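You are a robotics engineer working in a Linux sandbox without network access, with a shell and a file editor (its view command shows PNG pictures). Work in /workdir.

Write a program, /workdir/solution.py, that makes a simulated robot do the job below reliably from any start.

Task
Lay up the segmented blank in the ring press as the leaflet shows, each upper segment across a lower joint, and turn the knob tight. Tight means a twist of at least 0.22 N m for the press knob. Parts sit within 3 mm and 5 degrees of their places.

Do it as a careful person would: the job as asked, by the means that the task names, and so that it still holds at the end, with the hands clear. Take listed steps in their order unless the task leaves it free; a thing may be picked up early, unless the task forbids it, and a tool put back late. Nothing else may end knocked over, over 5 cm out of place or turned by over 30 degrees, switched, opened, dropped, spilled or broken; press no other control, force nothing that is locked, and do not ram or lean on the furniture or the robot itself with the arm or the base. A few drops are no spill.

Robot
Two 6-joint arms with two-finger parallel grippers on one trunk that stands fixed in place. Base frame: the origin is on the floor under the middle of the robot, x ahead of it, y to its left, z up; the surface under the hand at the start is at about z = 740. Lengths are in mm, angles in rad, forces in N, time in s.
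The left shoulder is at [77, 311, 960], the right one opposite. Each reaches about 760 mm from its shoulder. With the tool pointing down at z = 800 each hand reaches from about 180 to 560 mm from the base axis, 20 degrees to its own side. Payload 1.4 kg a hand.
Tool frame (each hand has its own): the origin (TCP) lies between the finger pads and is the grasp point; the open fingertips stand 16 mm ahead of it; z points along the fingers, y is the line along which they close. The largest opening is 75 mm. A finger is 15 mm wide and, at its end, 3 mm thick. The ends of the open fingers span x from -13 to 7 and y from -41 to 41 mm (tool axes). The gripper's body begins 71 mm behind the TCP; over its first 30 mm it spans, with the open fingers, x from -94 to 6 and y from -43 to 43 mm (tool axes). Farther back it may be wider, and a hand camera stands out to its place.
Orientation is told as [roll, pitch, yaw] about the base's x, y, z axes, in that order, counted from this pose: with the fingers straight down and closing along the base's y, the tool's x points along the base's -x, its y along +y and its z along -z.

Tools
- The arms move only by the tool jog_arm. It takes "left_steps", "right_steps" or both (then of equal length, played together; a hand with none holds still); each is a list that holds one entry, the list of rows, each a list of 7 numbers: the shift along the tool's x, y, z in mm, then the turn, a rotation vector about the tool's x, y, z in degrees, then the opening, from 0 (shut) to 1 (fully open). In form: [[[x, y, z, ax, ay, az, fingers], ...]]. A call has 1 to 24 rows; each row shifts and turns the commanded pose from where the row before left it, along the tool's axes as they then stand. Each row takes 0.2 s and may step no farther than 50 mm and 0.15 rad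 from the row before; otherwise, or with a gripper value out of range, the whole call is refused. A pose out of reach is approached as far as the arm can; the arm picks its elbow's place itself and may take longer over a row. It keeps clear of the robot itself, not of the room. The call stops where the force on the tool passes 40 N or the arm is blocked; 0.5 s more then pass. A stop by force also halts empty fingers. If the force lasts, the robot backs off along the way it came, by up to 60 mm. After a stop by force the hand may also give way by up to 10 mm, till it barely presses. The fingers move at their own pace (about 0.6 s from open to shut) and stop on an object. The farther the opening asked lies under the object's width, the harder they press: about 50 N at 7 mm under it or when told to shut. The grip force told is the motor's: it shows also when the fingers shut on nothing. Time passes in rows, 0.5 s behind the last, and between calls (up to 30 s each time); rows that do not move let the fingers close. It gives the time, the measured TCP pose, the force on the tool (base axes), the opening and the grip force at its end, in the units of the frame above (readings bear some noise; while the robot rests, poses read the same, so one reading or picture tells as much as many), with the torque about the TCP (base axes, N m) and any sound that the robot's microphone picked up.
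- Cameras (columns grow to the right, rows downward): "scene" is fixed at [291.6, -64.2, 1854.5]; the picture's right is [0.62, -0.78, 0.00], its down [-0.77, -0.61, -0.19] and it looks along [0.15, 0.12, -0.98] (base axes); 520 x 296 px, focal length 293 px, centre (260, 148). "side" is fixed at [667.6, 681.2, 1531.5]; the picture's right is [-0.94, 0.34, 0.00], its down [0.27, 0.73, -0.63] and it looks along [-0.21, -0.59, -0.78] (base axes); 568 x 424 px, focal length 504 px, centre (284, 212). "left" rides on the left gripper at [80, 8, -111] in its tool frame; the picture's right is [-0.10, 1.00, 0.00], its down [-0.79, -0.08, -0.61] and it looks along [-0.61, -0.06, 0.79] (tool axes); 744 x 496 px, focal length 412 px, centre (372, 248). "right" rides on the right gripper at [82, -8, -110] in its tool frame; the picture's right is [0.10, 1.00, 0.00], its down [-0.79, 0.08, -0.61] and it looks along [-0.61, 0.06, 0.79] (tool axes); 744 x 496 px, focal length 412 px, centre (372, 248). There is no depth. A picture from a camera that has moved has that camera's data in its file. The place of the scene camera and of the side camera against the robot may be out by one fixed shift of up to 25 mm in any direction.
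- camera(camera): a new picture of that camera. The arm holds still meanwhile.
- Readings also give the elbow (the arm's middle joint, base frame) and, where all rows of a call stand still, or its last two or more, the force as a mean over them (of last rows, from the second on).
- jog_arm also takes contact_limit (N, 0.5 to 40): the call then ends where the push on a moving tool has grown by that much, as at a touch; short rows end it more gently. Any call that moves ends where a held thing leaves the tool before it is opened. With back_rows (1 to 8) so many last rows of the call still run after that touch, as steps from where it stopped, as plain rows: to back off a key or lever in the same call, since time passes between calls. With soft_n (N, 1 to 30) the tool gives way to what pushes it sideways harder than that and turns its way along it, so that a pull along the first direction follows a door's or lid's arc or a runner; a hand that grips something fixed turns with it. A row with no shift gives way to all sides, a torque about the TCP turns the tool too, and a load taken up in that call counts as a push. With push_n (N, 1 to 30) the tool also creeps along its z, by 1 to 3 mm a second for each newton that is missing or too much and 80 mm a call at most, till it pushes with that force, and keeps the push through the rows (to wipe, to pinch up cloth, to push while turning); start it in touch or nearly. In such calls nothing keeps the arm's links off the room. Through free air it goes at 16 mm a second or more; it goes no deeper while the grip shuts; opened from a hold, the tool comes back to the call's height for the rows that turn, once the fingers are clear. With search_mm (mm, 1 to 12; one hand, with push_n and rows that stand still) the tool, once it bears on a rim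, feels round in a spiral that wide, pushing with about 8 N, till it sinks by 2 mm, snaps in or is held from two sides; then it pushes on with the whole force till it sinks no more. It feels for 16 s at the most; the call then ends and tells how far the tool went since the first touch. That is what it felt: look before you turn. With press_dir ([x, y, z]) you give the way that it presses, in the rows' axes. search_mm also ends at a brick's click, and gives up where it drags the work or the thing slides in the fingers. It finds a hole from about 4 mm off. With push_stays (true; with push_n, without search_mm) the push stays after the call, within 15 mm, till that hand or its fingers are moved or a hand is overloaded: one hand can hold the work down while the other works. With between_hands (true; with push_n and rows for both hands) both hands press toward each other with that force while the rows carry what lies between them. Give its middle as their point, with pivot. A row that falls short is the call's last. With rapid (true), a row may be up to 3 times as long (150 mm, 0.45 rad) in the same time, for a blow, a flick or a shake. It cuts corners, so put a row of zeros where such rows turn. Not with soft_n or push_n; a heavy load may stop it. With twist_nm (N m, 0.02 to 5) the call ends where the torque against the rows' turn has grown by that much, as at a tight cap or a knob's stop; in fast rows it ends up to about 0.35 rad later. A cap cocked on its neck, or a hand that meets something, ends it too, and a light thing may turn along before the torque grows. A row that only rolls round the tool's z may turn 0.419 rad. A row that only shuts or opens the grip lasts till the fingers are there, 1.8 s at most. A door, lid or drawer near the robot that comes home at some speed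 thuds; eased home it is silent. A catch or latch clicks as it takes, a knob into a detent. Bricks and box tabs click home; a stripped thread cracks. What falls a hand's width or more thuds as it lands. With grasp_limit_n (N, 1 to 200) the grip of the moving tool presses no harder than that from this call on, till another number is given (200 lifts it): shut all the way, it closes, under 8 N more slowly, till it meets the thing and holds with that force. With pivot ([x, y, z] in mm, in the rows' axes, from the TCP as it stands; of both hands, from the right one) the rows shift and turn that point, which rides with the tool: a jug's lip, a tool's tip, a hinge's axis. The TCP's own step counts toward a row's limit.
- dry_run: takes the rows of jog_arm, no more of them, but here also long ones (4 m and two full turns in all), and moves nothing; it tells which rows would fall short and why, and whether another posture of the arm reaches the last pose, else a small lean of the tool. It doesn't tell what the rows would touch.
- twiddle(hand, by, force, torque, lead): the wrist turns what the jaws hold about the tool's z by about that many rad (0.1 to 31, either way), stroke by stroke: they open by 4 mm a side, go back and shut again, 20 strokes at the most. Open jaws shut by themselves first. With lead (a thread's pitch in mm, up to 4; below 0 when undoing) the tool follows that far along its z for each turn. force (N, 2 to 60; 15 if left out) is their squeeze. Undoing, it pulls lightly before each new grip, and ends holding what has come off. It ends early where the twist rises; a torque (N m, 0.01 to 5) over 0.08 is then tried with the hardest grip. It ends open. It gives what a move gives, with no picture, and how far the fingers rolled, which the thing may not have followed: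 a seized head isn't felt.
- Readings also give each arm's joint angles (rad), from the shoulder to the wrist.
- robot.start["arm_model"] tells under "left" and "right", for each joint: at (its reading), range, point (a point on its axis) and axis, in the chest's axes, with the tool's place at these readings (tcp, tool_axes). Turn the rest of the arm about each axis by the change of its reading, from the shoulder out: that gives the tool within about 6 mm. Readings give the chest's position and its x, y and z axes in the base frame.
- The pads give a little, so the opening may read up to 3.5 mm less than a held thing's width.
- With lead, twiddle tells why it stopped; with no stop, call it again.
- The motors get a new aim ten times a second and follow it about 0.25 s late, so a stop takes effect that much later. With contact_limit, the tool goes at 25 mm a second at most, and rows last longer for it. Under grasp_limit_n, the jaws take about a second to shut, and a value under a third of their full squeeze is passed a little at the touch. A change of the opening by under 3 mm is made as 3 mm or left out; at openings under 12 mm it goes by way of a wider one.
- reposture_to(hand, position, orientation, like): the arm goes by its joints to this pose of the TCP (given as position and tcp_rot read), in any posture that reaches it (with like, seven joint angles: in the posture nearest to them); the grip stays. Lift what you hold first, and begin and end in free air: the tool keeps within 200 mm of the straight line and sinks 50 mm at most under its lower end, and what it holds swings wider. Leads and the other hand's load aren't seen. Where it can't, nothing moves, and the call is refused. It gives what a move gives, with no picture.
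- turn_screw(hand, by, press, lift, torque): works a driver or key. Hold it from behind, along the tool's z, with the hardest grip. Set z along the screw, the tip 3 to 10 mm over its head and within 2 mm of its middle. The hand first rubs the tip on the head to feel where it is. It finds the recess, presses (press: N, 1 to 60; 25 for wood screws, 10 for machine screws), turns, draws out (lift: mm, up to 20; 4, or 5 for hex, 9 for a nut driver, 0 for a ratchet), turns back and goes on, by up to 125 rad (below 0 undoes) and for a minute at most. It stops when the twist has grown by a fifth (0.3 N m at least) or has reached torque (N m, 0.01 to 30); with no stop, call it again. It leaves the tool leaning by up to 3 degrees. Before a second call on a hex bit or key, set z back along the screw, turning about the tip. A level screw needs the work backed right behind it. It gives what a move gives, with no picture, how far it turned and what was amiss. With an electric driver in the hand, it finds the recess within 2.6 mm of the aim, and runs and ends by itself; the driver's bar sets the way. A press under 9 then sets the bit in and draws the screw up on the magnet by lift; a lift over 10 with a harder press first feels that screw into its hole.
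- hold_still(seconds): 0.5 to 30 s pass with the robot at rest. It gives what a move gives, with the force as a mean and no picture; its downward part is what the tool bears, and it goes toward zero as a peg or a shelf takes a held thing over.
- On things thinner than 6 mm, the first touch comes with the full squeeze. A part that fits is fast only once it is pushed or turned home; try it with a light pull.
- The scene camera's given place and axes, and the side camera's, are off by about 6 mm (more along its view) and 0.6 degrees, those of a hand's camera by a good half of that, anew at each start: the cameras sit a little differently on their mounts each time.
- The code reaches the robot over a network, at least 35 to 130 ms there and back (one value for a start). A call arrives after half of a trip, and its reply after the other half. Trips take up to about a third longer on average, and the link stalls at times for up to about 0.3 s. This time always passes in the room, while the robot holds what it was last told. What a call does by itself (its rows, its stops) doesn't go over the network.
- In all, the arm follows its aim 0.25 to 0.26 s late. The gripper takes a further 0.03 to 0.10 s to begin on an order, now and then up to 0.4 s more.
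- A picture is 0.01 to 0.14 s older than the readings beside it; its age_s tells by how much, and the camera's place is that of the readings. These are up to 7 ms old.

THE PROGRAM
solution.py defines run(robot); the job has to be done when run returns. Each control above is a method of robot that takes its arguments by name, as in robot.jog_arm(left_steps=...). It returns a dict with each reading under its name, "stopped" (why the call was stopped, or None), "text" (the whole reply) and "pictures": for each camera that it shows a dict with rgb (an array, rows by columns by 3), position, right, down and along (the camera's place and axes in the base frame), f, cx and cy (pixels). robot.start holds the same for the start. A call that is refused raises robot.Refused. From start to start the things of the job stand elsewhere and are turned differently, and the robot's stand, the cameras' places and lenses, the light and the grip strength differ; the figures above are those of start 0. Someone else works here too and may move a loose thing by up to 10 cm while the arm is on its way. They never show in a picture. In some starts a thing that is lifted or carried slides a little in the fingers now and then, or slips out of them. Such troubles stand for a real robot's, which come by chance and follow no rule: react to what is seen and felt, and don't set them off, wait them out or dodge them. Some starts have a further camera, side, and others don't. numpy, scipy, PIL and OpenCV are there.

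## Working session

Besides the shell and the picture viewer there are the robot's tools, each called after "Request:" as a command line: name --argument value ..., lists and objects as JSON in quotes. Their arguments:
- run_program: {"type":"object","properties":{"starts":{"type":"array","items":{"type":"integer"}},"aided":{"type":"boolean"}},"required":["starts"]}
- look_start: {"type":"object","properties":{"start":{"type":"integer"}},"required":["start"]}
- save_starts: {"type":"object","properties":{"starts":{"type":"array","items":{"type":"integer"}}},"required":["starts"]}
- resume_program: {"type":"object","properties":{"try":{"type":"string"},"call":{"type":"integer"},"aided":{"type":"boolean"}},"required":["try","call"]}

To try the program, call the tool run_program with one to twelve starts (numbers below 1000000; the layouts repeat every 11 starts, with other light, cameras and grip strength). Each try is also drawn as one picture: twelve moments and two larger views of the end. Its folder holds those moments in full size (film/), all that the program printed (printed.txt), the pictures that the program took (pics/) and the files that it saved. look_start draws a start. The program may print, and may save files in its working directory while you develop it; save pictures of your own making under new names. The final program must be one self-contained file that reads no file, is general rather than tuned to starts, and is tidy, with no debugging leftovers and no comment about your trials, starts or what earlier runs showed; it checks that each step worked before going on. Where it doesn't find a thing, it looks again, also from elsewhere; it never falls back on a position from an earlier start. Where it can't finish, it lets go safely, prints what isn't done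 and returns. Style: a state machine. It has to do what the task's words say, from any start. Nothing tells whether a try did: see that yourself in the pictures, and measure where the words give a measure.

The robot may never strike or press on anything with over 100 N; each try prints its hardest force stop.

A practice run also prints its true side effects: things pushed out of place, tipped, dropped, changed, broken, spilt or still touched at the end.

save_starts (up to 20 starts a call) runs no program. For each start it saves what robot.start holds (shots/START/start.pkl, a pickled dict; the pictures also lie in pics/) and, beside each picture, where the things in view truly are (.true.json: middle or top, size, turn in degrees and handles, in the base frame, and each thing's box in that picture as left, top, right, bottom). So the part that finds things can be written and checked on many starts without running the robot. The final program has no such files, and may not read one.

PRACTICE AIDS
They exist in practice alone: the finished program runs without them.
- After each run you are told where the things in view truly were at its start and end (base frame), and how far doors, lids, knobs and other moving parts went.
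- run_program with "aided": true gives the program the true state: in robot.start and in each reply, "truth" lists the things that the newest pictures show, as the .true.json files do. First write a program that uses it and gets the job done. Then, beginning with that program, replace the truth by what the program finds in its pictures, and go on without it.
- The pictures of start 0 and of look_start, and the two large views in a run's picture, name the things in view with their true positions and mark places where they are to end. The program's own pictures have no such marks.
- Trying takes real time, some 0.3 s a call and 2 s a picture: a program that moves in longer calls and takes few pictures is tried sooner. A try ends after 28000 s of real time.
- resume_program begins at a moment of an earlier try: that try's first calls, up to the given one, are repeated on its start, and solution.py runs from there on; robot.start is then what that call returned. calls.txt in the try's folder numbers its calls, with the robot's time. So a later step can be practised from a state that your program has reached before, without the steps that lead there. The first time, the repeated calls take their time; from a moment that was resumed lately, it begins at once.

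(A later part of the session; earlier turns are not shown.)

Request:
resume_program --try "035_start41" --call 229

```text
start 41: the program ran to its end; ended at 523 s after 43 calls; force stops 0; side effects: none; picture: runs/039_start41/film.png
truly, at the start (base frame, mm): ring press middle [570.0, -50.0, 796.0], turned -90.0 degrees; walnut segment middle [434.0, -9.0, 760.0], turned -101.0 degrees; walnut segment middle [339.0, 91.0, 751.0], turned 126.0 degrees; walnut segment middle [348.0, 303.0, 751.0], turned 25.0 degrees; walnut segment middle [459.0, 374.0, 754.0], turned -4.0 degrees; walnut segment middle [525.0, -205.0, 760.0], turned -90.0 degrees; walnut segment middle [393.0, -122.0, 751.0], turned 110.0 degrees; walnut segment middle [294.0, -342.0, 751.0], turned 107.0 degrees; walnut segment middle [464.0, -441.0, 760.0], turned 102.0 degrees; maple segment middle [698.0, 91.0, 760.0], turned -76.0 degrees; maple segment middle [578.0, 111.0, 760.0], turned 39.0 degrees; maple segment middle [557.0, 204.0, 760.0], turned -18.0 degrees; maple segment middle [621.0, 323.0, 760.0], turned 140.0 degrees; padauk segment middle [740.0, -106.0, 754.0], turned -91.0 degrees; padauk segment middle [689.0, -217.0, 760.0], turned 80.0 degrees; padauk segment middle [525.0, -290.0, 760.0], turned -90.0 degrees
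truly, at the end (base frame, mm): ring press middle [492.0, -73.0, 796.0], turned -89.0 degrees; walnut segment middle [336.0, -10.0, 751.0], turned -104.0 degrees; walnut segment middle [339.0, 91.0, 751.0], turned 126.0 degrees; walnut segment middle [348.0, 303.0, 751.0], turned 25.0 degrees; walnut segment middle [475.0, 192.0, 760.0], turned 33.0 degrees; walnut segment middle [525.0, -205.0, 760.0], turned -90.0 degrees; walnut segment middle [336.0, -109.0, 751.0], turned 135.0 degrees; walnut segment middle [294.0, -342.0, 751.0], turned 107.0 degrees; walnut segment middle [464.0, -441.0, 760.0], turned 101.0 degrees; maple segment middle [494.0, 105.0, 760.0], turned -31.0 degrees; maple segment middle [578.0, 111.0, 760.0], turned 39.0 degrees; maple segment middle [557.0, 204.0, 760.0], turned -18.0 degrees; maple segment middle [621.0, 323.0, 760.0], turned 140.0 degrees; padauk segment middle [736.0, -294.0, 754.0], turned -90.0 degrees; padauk segment middle [593.0, -207.0, 760.0], turned 60.0 degrees; padauk segment middle [525.0, -290.0, 760.0], turned -90.0 degrees
after side [ 754.4 -288.2  752.9] [-0.9 -0.3 -0. ]
after drag [ 744.2 -290.2  754.1] [-1.  -0.2 -0. ]
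tilt 46 [  5.1  84.5  29.9  19.7  -3.1 -82. ]
0 [ 766.2 -291.7  765.9]
6 [ 762.2 -291.8  765.7]
13 [ 755.1 -291.6  766.9]
20 [ 748.1 -292.2  766.8]
27 [ 741.3 -291.9  766.9]
34 [ 727.9 -292.3  757.4]
41 [ 721.8 -292.4  756.9]
48 [ 715.  -292.9  757.5]
```

```bash
cd /workdir && ls && ls src tmp | head -150 && cat build.sh && wc -l src/*.py
```

```text
build.sh
pics
runs
shots
sol_033.py
solution.py
src
src_015
src_016
src_017
src_018
src_020
src_021
src_030
src_033
src_033A
start0
tmp
src:
arm.py
choose.py
colour.py
devarm.py
grasp.py
job.py
kin.py
plan.py
scene.py
shapes.py
skills.py
vis.py

tmp:
D.pkl
a3.py
b1.py
b10.py
b11.py
b12.py
b13.py
b2.py
b3.py
b4.py
b5.py
b6.py
b7.py
b8.py
b9.py
bed.py
c1.py
c2.py
cal.pkl
dev.py
e1.py
e10.py
e11.py
e12.py
e13.py
e14.py
e15.py
e16.py
e17.py
e18.py
e19.py
e2.py
e3.py
e4.py
e5.py
e6.py
e7.py
e8.py
e9.py
ed.py
ed1.py
end033.txt
f1.py
f2.py
g1.py
harness.py
holds.py
k0.py
k1.pkl
k1.py
k10.py
k11.py
k12.py
k2.py
k3.py
k4.py
k5.py
k6.py
k7.py
k8.py
k9.py
kin_old.py
lg.sh
lm.py
lm15.py
m.png
m0.png
m1.png
m2.png
m8.png
mock.py
mont.py
o1.txt
o2.txt
off.py
off0.pkl
off1.pkl
off10.pkl
off2.pkl
off3.pkl
off4.pkl
off5.pkl
off6.pkl
off7.pkl
off8.pkl
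off9.pkl
oldscenes
p1.py
p2.py
p21.py
p22.py
p23.py
p3.py
p40.py
p41.py
p42.py
p43.py
p44.py
p45.py
p46.py
p47.py
p48.py
p49.py
p50.py
plot.py
q1.py
q2.py
q3.py
q4.py
q5.py
q6.py
q7.py
q8.py
r1.py
r18.py
r2.py
res.py
rp.py
s1.py
s2.py
scene0.pkl
scene1.pkl
scene10.pkl
scene2.pkl
scene3.pkl
scene4.pkl
scene5.pkl
scene6.pkl
scene7.pkl
scene8.pkl
scene9.pkl
show.py
sv.py
t1.py
tol.py
#!/bin/sh
cd /workdir; cat src/kin.py src/vis.py src/shapes.py src/arm.py src/colour.py src/grasp.py src/scene.py src/plan.py src/choose.py src/skills.py src/job.py "$@" > solution.py
   242 src/arm.py
   281 src/choose.py
    69 src/colour.py
    63 src/devarm.py
    37 src/grasp.py
   260 src/job.py
   160 src/kin.py
   123 src/plan.py
   417 src/scene.py
    98 src/shapes.py
   725 src/skills.py
   294 src/vis.py
  2769 total
```

```bash
cd /workdir && cat src/skills.py
```

```text
# --------------------------------------------------------------------------- moving and looking

class Mover:
    """Takes the arms around the scene and finds things with their cameras."""
    PRESS_VIEWS = ((330, 0, 15, 0), (300, 35, 35, 20), (240, 0, 60, -30), (300, -35, 35, 30), (360, -15, 45, -35), (250, 15, 45, 0))

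    def __init__(self, robot):
        self.scene = Scene(robot)
        self.arms = self.scene.arms
        self.busy = list(self.arms)
        self.random = np.random.default_rng(0)

    def room(self, arm):
        other = self.scene.other(arm)
        return Room(self.scene, arm, [other.held], whole_hand(other.side, other.T, other.width))

    def move(self, arm, q, opening=None):
        """Takes the arm to the joints by a free way."""
        if arm.ease(q) < 0.5:
            raise Trouble(f"the {arm.name} arm does not reach that far")
        if arm not in self.busy:
            self.busy.append(arm)
        load = None if arm.held is None else apply(arm.in_hand, arm.held.shape.dots)
        arm.follow(self.room(arm).way(q, max(arm.width, opening or 0.0), load), opening=opening, corners=True)

    def travel(self, arm, T, opening=None):
        """Takes the tool to the pose, the other arm having made room."""
        self.park(self.scene.other(arm))
        self.move(arm, arm.kin.inverse(T), opening)
        arm.regain()

    def withdraw(self, arm):
        arm.follow(Room(self.scene, arm).way_out(arm.width), 14)

    def clear(self, arm):
        """Lets go of anything that the hand does not carry, and takes it up out of the work."""
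        if arm.held is None and arm.opening == 0 and arm.width > 3:
            arm.grip(arm.width + SPARE)
        if arm in self.busy and arm.T[2, 3] < MAT_Z + ROD_TOP + 30:
            self.withdraw(arm)

    def park(self, arm):
        if arm in self.busy:
            self.move(arm, arm.kin.inverse(tool_pose((290, 470 * arm.side, 950), 35 * arm.side, 10)))
            self.busy.remove(arm)

    def nearest_arm(self, spot):
        free = [arm for arm in self.arms if arm.held is None]
        return min(free, key=lambda arm: norm(spot - arm.kin.base))

    def look_at(self, arm, spot, distance, turn=0.0, steepest=15, spin=0.0, opening=0.0, alone=True):
        """A view of the spot, or None if the arm cannot get one."""
        if alone:
            self.park(self.scene.other(arm))
        q = self.room(arm).viewpoint(spot, distance, turn, steepest, spin, opening)
        if q is None:
            return None
        self.move(arm, q)
        if arm.opening != opening:
            arm.grip(opening)
        return self.scene.look(arm)

    def calibrate(self):
        """Finds the press, and the errors of both arms from how they see it; tells whether all views agree."""
        scene, sightings = self.scene, []

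        def sight(arm, view):
            fit = scene.sight_press(view) if view is not None else Fit(None)
            if fit.quality > 0.7:
                sightings.append((arm, arm.joints, inv(view.T) @ squared_up(fit.T)))
                scene.press = Thing(RING_PRESS, calibrate(self.arms, sightings)[0])
                if scene.first_sighting is None:
                    scene.first_sighting, scene.home = sightings[0], scene.press.T

        first_y = 60 if scene.press is None else scene.press.p[1]
        for distance, y in itertools.product((380, 320), (first_y, 220, -120, -260, 340)):
            spot = np.array([570, y, MAT_Z])
            if not sightings:
                sight(self.nearest_arm(spot), self.look_at(self.nearest_arm(spot), spot, distance))
        if not sightings:
            return False
        first = sightings[0][0]
        for arm, views in ((first, self.PRESS_VIEWS[:-1]), (scene.other(first), self.PRESS_VIEWS), (first, self.PRESS_VIEWS[-1:])):
            for view in views:
                sight(arm, self.look_at(arm, scene.press.p + 20 * UP, *view))
        misses = calibrate(self.arms, sightings)[1]
        arm, joints, seen = scene.first_sighting
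        home = arm.kin.forward(joints + arm.bend(joints)) @ arm.mount @ seen
        scene.given = scene.press.T
        scene.home = scene.given if norm((home - scene.given)[:2, 3]) < 10 else shift((*home[:2, 3], MAT_Z))
        LOG("CAL", len(sightings), misses.max(), scene.press.p, (scene.home - scene.given)[:2, 3])
        return misses.max() < 6 and all(sum(s[0] is arm for s in sightings) >= 3 for arm in self.arms)

    def survey(self):
        scene = self.scene
        for arm in sorted(self.arms, key=lambda arm: arm not in self.busy):
            ys = [y for y in scene.home[1, 3] + np.array([-360, -130, 130, 360]) if self.nearest_arm(np.array([500, y, MAT_Z])) is arm]
            for x, y in [(x, y) for x, way in ((660, 1), (510, -1), (360, 1)) for y in ys[::way]]:
                view = self.look_at(arm, np.array([x, y, MAT_Z]), 340)
                if view is not None:
                    scene.take_stock(view)

    def take_stock(self, arm, view):
        """Takes stock from the view; a segment that has gone missing may lie askew, which a second view has to bear out."""
        scene = self.scene
        scene.take_stock(view)
        for kind in scene.missing():
            thing = scene.detect_askew(scene.colours(view), kind) if kind.shape is SEGMENT and kind in scene.maybe_askew else None
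            if thing is not None:
                ray = thing.p - view.eye
                turn = -math.copysign(35, np.cross(thing.p - arm.kin.base, ray)[2])
                second = self.look_at(arm, thing.p, 265, turn, 25) or self.look_at(arm, thing.p, 300, -turn, 35)
                LOG("ASKEW", kind.name[:3], thing.p.round(), round(tilt_of(thing.T) / DEG), second and scene.bears_out(second, thing))
                if second is None or scene.bears_out(second, thing):
                    scene.things.append(thing)

    def look_over(self, spot, forget=0.0, vary=0.0):
        """Takes stock of the things around the spot, afresh of those within forget (mm); vary picks another view."""
        scene, arm = self.scene, self.nearest_arm(spot)
        turn, steepest, spin = vary * self.random.uniform((-30, -10, -20), (30, 20, 20))
        view = (self.look_at(arm, spot, 265, turn, 25 + int(steepest), spin) or self.look_at(arm, spot, 320)
                or self.look_at(arm, spot, 400))
        if view is not None:
            stale = [t for t in scene.loose if norm((t.p - spot)[:2]) < forget]
            scene.forget(stale)
            self.take_stock(arm, view)
            for old, new in itertools.product(stale, scene.loose):
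                if old.kind is new.kind and norm(old.p - new.p) < 45:
                    new.failures = max(new.failures, old.failures)

    def look_over_press(self, arm):
        """Finds the press from afar, and takes stock of what lies on it and around it."""
        scene, other = self.scene, self.scene.other(arm)
        turn, steepest = self.random.uniform((-25, 20), (25, 45))
        for eye, view in itertools.product((arm, other), ((290, turn, int(steepest)), (330, 0, 25), (400, 25, 35))):
            view = self.look_at(eye, scene.press.p + 25 * UP, *view, opening=Arm.OPEN)
            if view is not None and self.sees_press(view, 12):
                return self.take_stock(eye, view)
        raise Trouble("the press is not to be seen")

    def sees_press(self, view, reach=6):
        """Corrects the pose of the press, which is sought farther off if it is not within reach (mm)."""
        scene, press = self.scene, self.scene.press
        fit = search(view, PRESS, [press.T], int(reach * view.scale_at(press.p)), (reach, reach, 3, 1.5, 1.5, 4), scene.bodies(press))
        if fit.quality < 0.6:
            LOG("press?", fit.quality)
            fit = max(fit, scene.sight_press(view), key=lambda fit: fit.quality)
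        LOG("press", view, press, fit)
        if fit.quality < 0.55 or tilt_of(fit.T) > 5 * DEG:
            return False
        scene.move_press(squared_up(fit.T, yaw_of(press.T)))
        return True

    def refit(self, view, thing, reach):
        """Corrects the pose of a thing that lies within reach (mm) of where it was."""
        scene = self.scene
        if thing is scene.press:
            if not self.sees_press(view, reach):
                raise Trouble("the press is not where it was")
            return
        ray, others = unit(thing.p - view.eye), scene.bodies(thing)
        guesses = [shift(ray * depth) @ turned(thing.T, turn) for turn in (0, -6, 6) for depth in (0, -5, 5)]
        fit = search(view, thing.shape, guesses, int(reach * view.scale_at(thing.p)), (reach, reach, 4, 6, 6, 10),
                     others + [scene.mat], keep=5)
        fit.quality *= scene.grounding(thing.shape, fit.T, others)
        if fit.quality < 0.7 and norm((thing.p - scene.press.p)[:2]) > 92:
            afresh = scene.find_afresh(view, thing)
            LOG("afresh", fit.quality, afresh.quality)
            fit = afresh if afresh.quality > fit.quality + 0.05 else fit
        LOG("refit", view, thing, fit)
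        if fit.quality < 0.5:
            raise Trouble(f"the {thing.kind.name} is not where it was")
        thing.T = fit.T

    def sight_held(self, arm, view, first=False):
        """Finds the held thing in the hand, where it may have slid and turned since it was last seen."""
        thing = arm.held
        thing.T = arm.T @ arm.in_hand
        fit = self.fit_sunk(view, thing) if thing.shape is KNOB else self.fit_held(arm, view, first)
        LOG("held", view, thing, fit)
        if fit.quality < 0.4:
            raise Trouble(f"the {thing.kind.name} is not in the hand as it should be")
        thing.T, arm.in_hand = fit.T, inv(arm.T) @ fit.T

    def fit_sunk(self, view, thing):
        """The best fit of a held thing whose distance the picture does not show: it is taken to slide only downwards."""
        fits = [refine(view, thing.shape, lifted(thing.T, -sunk), (0.1, 0.1, 4, 0.3, 0.3, 0.5), self.scene.bodies(thing),
                       reaches=(3, 2.2, 1.6, 1.6)) for sunk in (0, -2, 2, 4, 6, 8)]
        return max(fits, key=lambda fit: fit.quality - 0.008 * abs(fit.T[2, 3] - thing.p[2]))

    def fit_held(self, arm, view, first):
        thing = arm.held
        shape, others, axes = HELD_SEGMENT if thing.shape is SEGMENT else thing.shape, self.scene.bodies(thing), arm.T[:3, :3]

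        def sought(swings, depths, reach):
            ray, pixels = unit(thing.p - view.eye), int(reach * view.scale_at(thing.p))
            guesses = [arm.T @ pose(about(1, swing * DEG)) @ arm.in_hand for swing in swings]
            guesses += [shift(ray * depth) @ thing.T for depth in depths]
            fits = [search(view, shape, [guess], pixels, (reach, 1.0, reach, 2, 8, 2), others, axes) for guess in guesses]
            return max(fits, key=lambda fit: fit.quality - 0.02 * ((fit.T - thing.T)[:3, 3] @ axes[:, 1]) ** 2)

        fit = refine(view, shape, thing.T, (1.5, 0.5, 1.5, 1, 2, 1), others, axes, reaches=(2.2, 1.6, 1.6, 1.6))
        afresh = sought((0, -3, 3), (-2.5, 2.5), 6)
        if afresh.quality > fit.quality + (0.0 if first else 0.1):
            fit = afresh
        if fit.quality < 0.55:
            wider = sought((0, -8, 8, -16, 16, -25, 25), (-6, 6), 12)
            fit = wider if wider.quality > fit.quality + 0.05 else fit
        return fit


# --------------------------------------------------------------------------- handling loose things

class Handler(Mover):
    """Picks things up, puts them down and slides them over the table."""

    def reach_down(self, arm, thing, G, opening):
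        """Brings the open fingers around the thing, to the pose G in the frame of its stance."""
        grasps, stance = thing.grasps, thing.stance
        self.travel(arm, lifted(stance @ G, LIFT), opening)
        for _ in range(3):
            self.refit(self.scene.look(arm), thing, 16)
            if thing.grasps is not grasps or norm(difference(stance, thing.stance)[3:]) > 20 * DEG:
                raise Misjudged(f"the {thing.kind.name} does not lie as it seemed to")
            if norm((thing.stance @ G - arm.T)[:2, 3]) < 7:
                break
            arm.line(lifted(thing.stance @ G, LIFT - 4))
        goal = thing.stance @ G
        arm.settle(lifted(goal, (arm.T - goal)[2, 3]), arm.weights(goal[:3, :3], (6, 2, 8, 4, 8, 4)), 2)
        arm.line(lifted(goal, 2.5))
        arm.settle(goal, arm.weights(WORLD, (2.5, 2.5, 1.5, 3, 3, 3)))
        LOG("at grasp", difference(goal, arm.T))

    def pick(self, arm, thing, g):
        """Takes the thing with its grasp number g and lifts it."""
        G, width = thing.grasps.T[g], thing.grasps.width[g]
        self.reach_down(arm, thing, G, width + SPARE)
        arm.grip(0.0)
        LOG("width", arm.width)
        if abs(arm.width + 1.0 - width) > 3.5:
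            raise Trouble(f"the fingers missed the {thing.kind.name}")
        arm.held, thing.seat = thing, None
        arm.in_hand = inv(nudged(G, difference(thing.stance @ G, arm.T) * [1, 0, 1, 0, 1, 0])) @ thing.in_stance
        arm.line(lifted(arm.T, LIFT - 2), 14)
        self.sight_held(arm, self.scene.look(arm), first=True)

    def let_go(self, arm, spare=SPARE):
        thing, arm.held = arm.held, None
        thing.T = arm.T @ arm.in_hand
        arm.grip(arm.width + spare)

    def put_down(self, arm, goal, T):
        """Sets the held thing down on the table, with the tool at the goal and the thing near the pose T."""
        scene, thing = self.scene, arm.held
        self.travel(arm, lifted(goal, LIFT))
        self.sight_held(arm, scene.look(arm))
        arm.line(lifted(goal, -1.0 - min(scene.hover(thing.shape, goal @ arm.in_hand), 2.0)))
        self.let_go(arm)
        thing.T = pose(T[:3, :3], (*thing.p[:2], T[2, 3]))
        self.withdraw(arm)
        self.refit(scene.look(arm), thing, 8)

    def tip_over(self, arm, goal, way):
        """Stands the held segment on an edge, leaning to its flat side, and draws the fingers the given way from under it."""
        scene, thing = self.scene, arm.held
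        self.travel(arm, lifted(goal, LIFT))
        self.sight_held(arm, scene.look(arm))
        goal = lifted(goal, -min(scene.hover(thing.shape, goal @ arm.in_hand), 3.0))
        arm.line(lifted(goal, 2), 8)
        arm.land(goal[2, 3] - 0.5, 3)
        LOG("tipping", scene.hover(thing.shape, arm.T @ arm.in_hand), tilt_of(arm.T @ arm.in_hand) / DEG)
        self.let_go(arm, TIPPING_SPARE if arm.width < WIDE else SPARE + 4)
        arm.line(shift(30 * way) @ arm.T, 6)
        self.withdraw(arm)

    def set_aside(self, arm):
        """Sets the held thing down as it is turned, on the freest spot of the table within reach."""
        scene, thing = self.scene, arm.held
        tools = shift(scene.spots - (arm.T @ arm.in_hand)[:3, 3]) @ arm.T
        tools = shift(-np.outer(scene.hover(thing.shape, tools @ arm.in_hand), UP)) @ tools
        room = Room(scene, arm)
        free = room.reach(tools) * scene.may_lie(scene.spots) * room.gaps(scene.spots + 12 * UP)
< truncated lines 285-439 >
...       if abs(miss[1]) > 0.6 or abs(miss[5]) > 1.6 * DEG:
                self.draw_in(arm, aim)
                thing.T = self.scene.press.T @ T
            offset, flat = self.sight_laid(arm, thing)
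            miss = difference(self.scene.press.T @ T, thing.T)
            LOG("centred", miss)
            if not flat or abs(miss[1]) < 0.8 and abs(miss[5]) < 2.5 * DEG:
                break
            aim = nudged(aim, -0.4 * np.clip(miss, -1.5, 1.5) * [0, 1, 0, 0, 0, 1])
        return offset, flat

    def leave(self, arm, thing, offset, flat):
        """Takes the hand away from a laid segment, which keeps its seat only if it sits there."""
        LOG("LAID", thing.kind.name[:3], SEATS.index(thing.seat), offset, flat)
        if not flat or norm(offset[:2]) > 3.0:
            thing.seat, thing.failures = None, thing.failures + 1
        self.withdraw(arm)

    def nudge(self, arm, thing, g, seat):
        """Puts right an upper segment that lies flat on its seat, without lifting it."""
        self.reach_down(arm, thing, thing.grasps.T[g], WIDE + SPARE)
        arm.in_hand, thing.seat = inv(thing.grasps.T[g]), seat
        self.sight_laid(arm, thing)
        along = difference(self.scene.press.T @ seat.T, thing.T)[0]
        self.leave(arm, thing, *self.centre(arm, thing, seat.near(along, self.between_neighbours(seat)[1])))

    def lay_segment(self, arm, seat):
        """Lays the held segment in its seat; it comes down outside its neighbours and goes in from there."""
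        scene, thing = self.scene, arm.held
        up = 5.5 if seat.layer else 9.0
        aside = (10.0 if seat.layer else 6.5) * any(seat.adjoins(t.seat) for t in scene.laid)
        self.travel(arm, self.tool_for(arm, seat.near(out=aside, up=LIFT + 3)))
        self.sight_over_press(arm, 12)
        if not Room(scene, arm).space(self.tool_for(arm, seat.near(up=up)), arm.width + SPARE - 4):
            raise Trouble(f"the {thing.kind.name} is held in a way that leaves the hand no room")
        for attempt in range(2):
            above = self.tool_for(arm, seat.near(out=aside, up=LIFT))
            if attempt or norm((above - arm.T)[:3, 3]) > 12:
                arm.line(above)
            if aside:
                arm.settle(above, arm.weights((scene.press.T @ seat.T)[:3, :3], (1.5, 3, 6, 3, 3, 2)))
            goal = self.tool_for(arm, seat.near(out=aside, up=up + 2))
            arm.line(goal, 8)
            if (arm.T - goal)[2, 3] < 7.5:
                break
        else:
            raise Trouble(f"something is in the way of the {thing.kind.name}")
        if seat.layer:
            along, out = self.between_neighbours(seat)
            self.touch_down(arm, seat.near(along, 8.5 if aside else out))
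            self.let_go(arm)
            thing.seat = seat
            self.leave(arm, thing, *self.centre(arm, thing, seat.near(along, out)))
        else:
            self.hold_at(arm, seat.near(up=up), (0.8, 0.65, 2.0, 2.5, 1.5, 1.3), self.sight_over_press)
            LOG("rel", difference(scene.press.T @ seat.T, thing.T))
            self.let_go(arm)
            thing.seat, thing.T = seat, scene.press.T @ seat.T
            self.leave(arm, thing, *self.sight_laid(arm, thing))

    def inspect(self, layer):
        """Looks at a layer with both cameras and frees the seat of the segment that sits worst; tells whether all sit."""
        scene, views = self.scene, []
        for arm in sorted(self.arms, key=lambda arm: arm not in self.busy):
            view, before = self.look_at(arm, scene.press.p + 30 * UP, 245, steepest=20, opening=Arm.OPEN), scene.press.T
            if view is not None and self.sees_press(view, 12):
                for earlier in views:
                    earlier.move(scene.press.T @ inv(before))
                views.append(view)
        if not views:
            raise Trouble("the press is not to be seen")
        views[-1].companions = views[:-1]
        things = [t for t in scene.laid if t.seat.layer == layer]

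        def fault(thing):
            offset, flat = self.fit_laid(views[-1], thing)
            LOG("insp", SEATS.index(thing.seat), offset, flat)
            limits = np.array([2.5, 2.5, 3.5 * DEG])
            if layer:
                limits = np.array([2.6 if len(things) == 8 else 2.0, 1.2, 3 * DEG]) + min(thing.failures, 2) * np.array([0.1, 0.4, 0.5 * DEG])
            return (np.abs(offset[[0, 1, 5]] - (0, 0.5 * layer, 0)) / limits).max() + 2 * (not flat)

        faults = [fault(thing) for thing in things]
        worst = things[np.argmax(faults)]
        if max(faults) > 1:
            LOG("UNSEATED", SEATS.index(worst.seat), max(faults))
            worst.seat, worst.failures = None, worst.failures + 1
        return max(faults) <= 1

    def sight_from_aside(self, arm):
        """Places the press against the held thing as the other arm's camera sees the two."""
        scene, thing = self.scene, arm.held
        view = scene.look(scene.other(arm))
        thing.T = expected = arm.T @ arm.in_hand
        guesses = [shift(unit(thing.p - view.eye) * depth) @ expected for depth in (0, -6, 6, -12, 12)]
        fit = search(view, thing.shape, guesses, int(16 * view.scale_at(thing.p)), (12, 12, 8, 4, 4, 0.1), keep=5)
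        LOG("held", view, thing, fit)
        if fit.quality < 0.5:
            raise Trouble(f"the {thing.kind.name} is not to be seen over the rod")
        thing.T = fit.T
        scene.move_press(fit.T @ inv(expected) @ scene.press.T)
        self.refit(view, scene.press, 16)
        scene.move_press(expected @ inv(fit.T) @ scene.press.T)
        thing.T = expected

    def watch(self, arm):
        """Has the other arm look at the rod from its side."""
        watcher = self.scene.other(arm)
        for view in ((290, 0, 45), (320, 0, 40), (290, 20 * watcher.side, 45), (370, 0, 45)):
            if self.look_at(watcher, self.scene.press.p + 60 * UP, *view, alone=False) is not None:
                return
        raise Trouble(f"the {watcher.name} camera gets no view of the rod")

    def lay_plate(self, arm, seat, turn):
        """Threads the held plate on the rod and lowers it on the ring."""
        scene, thing = self.scene, arm.held

        def at(up):
            return turned(seat.near(up=up), turn)

        def height():
            return difference(scene.press.T @ seat.T, thing.T)[2]

        self.travel(arm, self.tool_for(arm, at(seat.travel + 22)))
        self.sight_held(arm, scene.look(arm))
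        self.watch(arm)
        self.sight_from_aside(arm)
        for _ in range(7):
            arm.line(self.tool_for(arm, at(seat.travel + 5)), 6)
            self.hold_at(arm, at(seat.travel + 3), (0.6, 0.6, 1.6, 1.2, 1.2, 20), self.sight_from_aside)
            arm.line(self.tool_for(arm, at(seat.travel - 12)), 4)
            self.sight_from_aside(arm)
            LOG("PLATE", difference(scene.press.T @ at(seat.travel), thing.T))
            if height() < seat.travel - 3.5:
                break
        else:
            raise Trouble("the plate does not go on the rod")
        for over in (0, 3, 7, 12):
            before = height()
            arm.line(self.tool_for(arm, at(-over)), 5)
            self.sight_from_aside(arm)
            LOG("PLATE", difference(scene.press.T @ at(0), thing.T))
            if height() < 1.5 or before - 1.0 < height() < 4.0:
                break
        self.let_go(arm)
        thing.seat, thing.T = seat, scene.press.T @ at(0)
        self.withdraw(arm)
        view = scene.look(scene.other(arm))
        self.refit(view, scene.press, 16)
        self.refit(view, thing, 6)
        LOG("LAID plate", difference(scene.press.T @ at(0), thing.T))
        if height() > 3.5 or tilt_of(thing.T) > 4 * DEG:
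            thing.seat = None
            raise Trouble("the plate does not lie flat on the ring")
        thing.T = pose(about(2, yaw_of(thing.T)), thing.p)

    def sight_over_plate(self, arm, reach=6):
        """Finds the plate's hub, and with it the rod, and the knob if it is held, with the hand's own camera."""
        scene = self.scene
        view, plate = scene.look(arm), scene.the(TOP_PLATE)
        if arm.held is not None:
            self.sight_held(arm, view)
        guesses = [shift(unit(plate.p - view.eye) * depth) @ plate.T for depth in reach * np.array([0, -0.5, 0.5, -1, 1])]
        others = scene.bodies(plate, *(t for t in scene.laid if t.shape is SEGMENT))
        fit = search(view, PLATE, guesses, int(reach * view.scale_at(plate.p)), (reach, reach, 4, 1, 1, 0.1), others, keep=5)
        LOG("plate", view, plate, fit)
        if fit.quality < 0.45:
            raise Trouble("the plate is not where it was")
        scene.move_press(shift(apply(fit.T, PLATE_TOP * UP) - apply(plate.T, PLATE_TOP * UP)) @ scene.press.T)
        return view

    def turn_knob(self, arm, degrees, sink, **options):
        """Turns the gripped knob clockwise about the rod, aiming to sink meanwhile (mm); tells whether the twist rose."""
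        knob, before = self.scene.the(STAR_KNOB), arm.T
        shares = np.linspace(0, 1, int(degrees / 8) + 2)[1:]
        shifts = np.outer(shares, -(sink + degrees * PITCH / 360) * UP)
        poses = pose(about(2, -shares * degrees * DEG), knob.p + shifts) @ shift(-knob.p) @ before
        try:
            arm.trace(poses, **options)
        except Stopped as stop:
            LOG("TWIST", stop, arm.moment * 100)
            if "torque" not in str(stop):
                raise
            return True
        finally:
            motion = arm.T @ inv(before)
            knob.T, self.turned = rigid(motion @ knob.T), self.turned - yaw_of(motion) / DEG
        return False

    def start_knob(self, arm, seat, start, length):
        """Sets the held knob on the rod's end and gives it a first turn, which a light pull has to prove."""
        scene, knob = self.scene, arm.held
        on_end = turned(seat.near(up=seat.travel), start)
        self.travel(arm, self.tool_for(arm, lifted(on_end, 22)))
        self.sight_over_plate(arm, 12)
        ahead = unit((inv(scene.press.T) @ arm.T @ arm.mount)[:3, 2] * (1, 1, 0))
        for aside in (0, 2.2, -2.2, 0, 4, -4):
            T = shift(aside * ahead) @ on_end
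            arm.line(self.tool_for(arm, lifted(T, 8)), 8)
            self.hold_at(arm, T, (0.8, 0.8, 1.8, 1.5, 1.5, 8), self.sight_over_plate, 4.5)
            arm.land(self.tool_for(arm, T)[2, 3] - 1.5, 3)
            LOG("KNOB", difference(scene.press.T @ on_end, arm.T @ arm.in_hand))
            self.turned = 0.0
            self.turn_knob(arm, min(length, 60), 4.0, step=25)
            low = arm.T
            LOG("KNOB", difference(scene.press.T @ on_end, arm.T @ arm.in_hand))
            arm.line(lifted(low, 8), 3)
            LOG("KNOB rise", (arm.T - low)[:3, 3])
            if (arm.T - low)[2, 3] < 2.8:
                self.let_go(arm)
                knob.seat = seat
                return self.withdraw(arm)
            arm.line(lifted(arm.T, 5))
        raise Trouble("the knob does not take the thread")

    def sight_knob(self, arm):
        """Finds the knob on the rod; returns its offset from its seat on the hub."""
        scene, knob = self.scene, self.scene.the(STAR_KNOB)
        view = self.sight_over_plate(arm, 10)
        place = scene.press.T @ knob.seat.T
        level = pose(about(2, yaw_of(knob.T)), (*place[:2, 3], knob.p[2]))
        fit = search(view, KNOB, list(turned(level, (0, -15, 15, 30))), 8, (1.5, 1.5, 3, 1, 1, 15), scene.bodies(knob), keep=4)
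        LOG("knob", view, knob, fit)
        if fit.quality < 0.4:
            raise Trouble("the knob is not on the rod")
        knob.T = pose(about(2, yaw_of(fit.T)), fit.T[:3, 3])
        return difference(place, knob.T)

    def steady(self, arm, T):
        """Sets the shut fingers on the plate, at the pose T, and leaves them pressing on it."""
        self.travel(arm, lifted(T, LIFT), 0.0)
        arm.line(lifted(T, 4), 8)
        arm.land(T[2, 3] - 4, 3)
        arm.bear_down(self.STEADYING_FORCE)
        LOG("STEADY", (arm.T - T)[:3, 3], REC.reply[arm.name + "_wrist_force"])
        if (T - arm.T)[2, 3] > 12:
            raise Trouble("the fingers missed the plate")

    def stroke(self, arm, degrees):
        """One stroke at the knob with a light grip; tells whether the twist has stopped it, and a slow second try too.

        The strokes are quick while the knob runs freely, since the upper ring creeps as long as the fingers hold it.
        """
        knob, helper = self.scene.the(STAR_KNOB), self.scene.other(arm)
        pace = dict(step=90, rapid=True) if self.turned + degrees < self.FREE_TURN else dict(step=36, twist_nm=self.TWIST)
        try:
            arm.grip(0.0, grasp_limit_n=self.KNOB_GRIP)
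            if not self.turn_knob(arm, degrees, 0.0, release=KNOB_OPENING, **pace):
                return False
            helper.command, before = helper.reading, self.turned
            tight = self.turn_knob(arm, 20, 0.0, step=9, opening=0.0, twist_nm=self.TWIST) and self.turned < before + 16
            LOG("again", self.turned - before, arm.width)
            if not tight:
                helper.bear_down(self.STEADYING_FORCE)
            return tight
        finally:
            arm.grip(KNOB_OPENING, grasp_limit_n=200)

    def tighten(self, arm, G, start, length, prop):
        """Turns the knob down till it is tight, while the other hand, at the pose prop, steadies the plate."""
        scene, knob, helper = self.scene, self.scene.the(STAR_KNOB), self.scene.other(arm)
        LOG("STROKES", arm.name, round(tilt_of(G) / DEG), start, length)

        def tool(turn, up=1.5):
            return pose(about(2, yaw_of(scene.press.T) + turn * DEG), knob.p + up * UP) @ G

        self.steady(helper, prop)
        self.move(arm, arm.kin.inverse(tool(start, 25)), KNOB_OPENING)
        arm.regain()
        self.sight_knob(arm)
        arm.line(tool(start))
        heights = []
        while len(heights) < 8 or heights[-1] < heights[-8] - 0.5:
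            offset = self.sight_knob(arm)
            heights.append(offset[2])
            turn, place, before = start - (start + 12 - offset[5] / DEG) % 60 + 12, knob.p, self.turned
            if abs(turn - start) > 14:
                arm.line(tool(turn))
            arm.settle(tool(turn), arm.weights(WORLD, (2, 2, 2, 4, 4, 5)), 2)
            tight = self.stroke(arm, max(turn - start + length, 20.0))
            LOG("STROKE", offset, round(turn - start), round(self.turned), knob.p - place, scene.press.p[:2], REC.reply[helper.name + "_wrist_force"][2])
            knob.T = pose(about(2, yaw_of(knob.T)), place - (self.turned - before) * PITCH / 360 * UP)
            if tight and offset[2] < 3.0:
                self.withdraw(arm)
                return self.park(arm)
            arm.trace([tool(t) for t in np.linspace(turn - self.turned + before, start, 12)[1:]], 48)
        raise Trouble("the knob neither goes down nor gets tight")
```

```bash
cd /workdir && sed -n 283,442p src/skills.py
```

```text
        room = Room(scene, arm)
        free = room.reach(tools) * scene.may_lie(scene.spots) * room.gaps(scene.spots + 12 * UP)
        goal = tools[(free + 0.01 * room.reach(tools)).argmax()]
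        self.put_down(arm, goal, goal @ arm.in_hand)

    def rake(self, thing, arm, T, stroke):
        """Sets the shut fingers behind the thing at the pose T and draws them along the stroke."""
        before = thing.T
        self.travel(arm, lifted(T, 26), 0.0)
        self.refit(self.scene.look(arm), thing, 16)
        T, turn = shift((thing.T - before)[:3, 3]) @ T, norm(difference(before, thing.T)[3:])
        if thing.shape is SEGMENT and turn > 20 * DEG or arm.ease(arm.kin.inverse(T)) < 2:
            raise Misjudged(f"the {thing.kind.name} does not lie as it seemed to")
        arm.line(T, 7)
        arm.settle(T, arm.weights(WORLD, (3, 3, 2, 4, 4, 4)), 2)
        LOG("RAKING", (arm.T - T)[:3, 3])
        self.scene.look(arm)  # dev
        path = [(0.3, 0.0), (0.65, 0.0), (1.0, 0.0), (0.93, 3.0), (0.9, LIFT)]
        arm.trace([shift(share * stroke + height * UP) @ T for share, height in path], 6)
        arm.regain()
        thing.T = shift(stroke - 12 * unit(stroke)) @ thing.T

    def draw_press(self, arm, g, goal):
        """Slides the press by its rod to the goal."""
        scene, G = self.scene, ROD_GRASPS.T[g]
        self.reach_down(arm, scene.press, G, 30.0)
        arm.grip(0.0)
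        LOG("width", arm.width)
        if not 3 < arm.width < 11:
            raise Trouble("the fingers missed the rod")
        hold, aim = inv(scene.press.T) @ arm.T, goal
        for _ in range(5):
            arm.line(aim @ hold, 6)
            guess = arm.T @ inv(hold)
            scene.move_press(pose(about(2, yaw_of(guess)), (*guess[:2, 3], MAT_Z)))
            self.refit(scene.look(arm), scene.press, 14)
            miss = difference(scene.press.T, goal)
            LOG("DRAWN", miss)
            if norm(miss[:2]) < 6 and abs(miss[5]) < 3 * DEG:
                break
            hold = inv(scene.press.T) @ arm.T
            aim = nudged(goal, 0.3 * miss * [1, 1, 0, 0, 0, 1])
        arm.grip(30.0)
        self.refit(scene.look(arm), scene.press, 8)
        self.withdraw(arm)


# --------------------------------------------------------------------------- building up in the press

class Worker(Handler):
    """Lays the parts in the press and turns the knob."""
    TWIST, KNOB_GRIP, STEADYING_FORCE = 0.3, 12.0, 10.0
    # How far (degrees) the knob surely runs from the rod's end before it bears on the hub, and how far it has run.
    FREE_TURN, turned = 1760.0, 0.0

    def tool_for(self, arm, T):
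        """The pose of the tool that puts the held thing at the pose T in the press's frame."""
        return self.scene.press.T @ T @ inv(arm.in_hand)

    def sight_over_press(self, arm, reach=6):
        """Finds the held thing and the press in one picture of the hand's own camera."""
        view = self.scene.look(arm)
        self.sight_held(arm, view)
        self.refit(view, self.scene.press, reach)

    def hold_at(self, arm, T, slack, sight, height=0.0, looks=5):
        """Brings the held thing by sight to a pose in the press's frame, or to a height from which to land there."""
        scene = self.scene
        for left in range(looks, -1, -1):
            sight(arm)
            goal, weights = arm.above(self.tool_for(arm, T), height), arm.weights((scene.press.T @ T)[:3, :3], slack, height > 0)
            misses = weights @ arm.twist(arm.T, goal)
            LOG("hold", difference(scene.press.T @ T, arm.held.T), misses.round(1).tolist())
            if np.abs(misses).max() < 1.15 or not left:
                return
            if (goal - arm.T)[2, 3] > 1.4 * slack[2]:
                arm.line(lifted(goal, 2), 7)
            arm.settle(goal, weights)

    def touch_down(self, arm, T):
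        """Sets the held segment down on the lower ring near the pose T, again if it is off along the ring."""
        for attempt in range(3):
            if attempt:
                arm.line(lifted(arm.T, 7), 5)
            self.hold_at(arm, T, (0.6, 1.5, 2.0, 2.0, 1.5, 1.8), self.sight_over_press, 5.5)
            arm.land(self.tool_for(arm, T)[2, 3])
            self.sight_over_press(arm)
            miss = difference(self.scene.press.T @ T, arm.held.T)
            LOG("landed", miss)
            if abs(miss[0]) < 1.0 + 0.4 * attempt and abs(miss[1]) < 3.0 and miss[2] < 2.4:
                return

    def draw_in(self, arm, T):
        """Closes the fingers once more on the segment they have let go, which draws it in to the pose T."""
        scene = self.scene
        for left in range(4, -1, -1):
            goal = lifted(self.tool_for(arm, T), 1.5)
            weights = arm.weights((scene.press.T @ T)[:3, :3], (2.0, 0.5, 2.5, 2.5, 4.0, 1.1))
            LOG("draw in", (weights @ arm.twist(arm.T, goal)).round(1).tolist())
            if np.abs(weights @ arm.twist(arm.T, goal)).max() < 1.15 or not left:
                break
            arm.settle(goal, weights)
            self.refit(scene.look(arm), scene.press, 6)
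        arm.grip(0.0)
        LOG("width", arm.width)
        arm.grip(WIDE + SPARE - 2)

    def between_neighbours(self, seat):
        """How far along the ring and outwards from an upper seat a segment has some play between its neighbours."""
        scene = self.scene
        neighbours = [t.body for t in scene.laid if seat.adjoins(t.seat)]

        def merit(place):
            play = scene.gap(SEGMENT, scene.press.T @ seat.near(*place), neighbours)
            return min(play, 0.8) - 0.1 * math.hypot(place[0], place[1] - 0.6) ** 2

        return max(itertools.product(np.arange(-3, 4) * 0.3, np.arange(2, 6) * 0.3), key=merit)

    def fit_laid(self, view, thing):
        """Finds a segment in or on its seat; returns its offset from there, and whether it lies flat."""
        scene, seat = self.scene, thing.seat
        neighbours = [t for t in scene.laid if seat.layer and seat.adjoins(t.seat)]
        others = scene.bodies(thing, *neighbours) + [(SEGMENT.solids, t.T, -1.0) for t in neighbours]
        place = scene.press.T @ seat.T

        def sought(poses, reach, spread):
            return search(view, SEGMENT, [scene.press.T @ seat.near(*at) for at in poses], reach, spread, others, place[:3, :3])

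        def merit(fit):
            sunk = -THICK / 2 - apply(inv(place) @ fit.T, SEGMENT.corners)[:, 2].min()
            return fit.quality - (fit in odd) * (0.15 if seat.layer else 0.06) - 0.05 * max(sunk - 1.0, 0.0)

        if seat.layer:
            spread, leans = (2, 2, 0.3, 0.3, 0.3, 3), ((-5, 0, 0, 0), (6, 0, 0, 0), (2, 6, 0, 14), (2, 6, 0, -14))
            usual = [refine(view, SEGMENT, scene.press.T @ seat.near(0, out), spread, others, place[:3, :3],
                            reaches=(4, 3, 2.2, 1.6, 1.6, 1.6)) for out in (0.5, 2.5)]
            odd = [sought([(along, 0.5) for along in (0, -2, 2)], 7, spread)]
        else:
            leans = ((1.5, 3, 14, 0), (-1.5, 3, -14, 0), (0, 2.5, 0, -6), (0, 2.5, 0, 6), (2, 5.6, 0, 0))
            usual, odd = [sought([(0,), (-2,), (2,)], 4, (1, 0.6, 0.3, 0.3, 0.3, 1))], []
        odd += [sought([(0, *lean)], 7, (3, 3, 3, 6, 6, 3)) for lean in leans]
        LOG("fits", *[x for fits in (usual, odd) for fit in [max(fits, key=lambda fit: fit.quality)] for x in (fit.quality, difference(place, fit.T))])
        fit = max(usual + odd, key=merit)
        LOG("laid", view, thing, fit)
        thing.T, offset = fit.T, difference(place, fit.T)
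        return offset, fit.quality > 0.33 and offset[2] < 3.6 and norm(offset[3:5]) < 7.5 * DEG

    def sight_laid(self, arm, thing):
        view = self.scene.look(arm)
        self.refit(view, self.scene.press, 6)
        return self.fit_laid(view, thing)

    def centre(self, arm, thing, T):
        """Draws the upper segment between the open fingers in to the pose T, till it is seen to lie there."""
        aim, miss = T, difference(self.scene.press.T @ T, thing.T)
        for _ in range(3):
            if abs(miss[1]) > 0.6 or abs(miss[5]) > 1.6 * DEG:
                self.draw_in(arm, aim)
                thing.T = self.scene.press.T @ T
            offset, flat = self.sight_laid(arm, thing)
```

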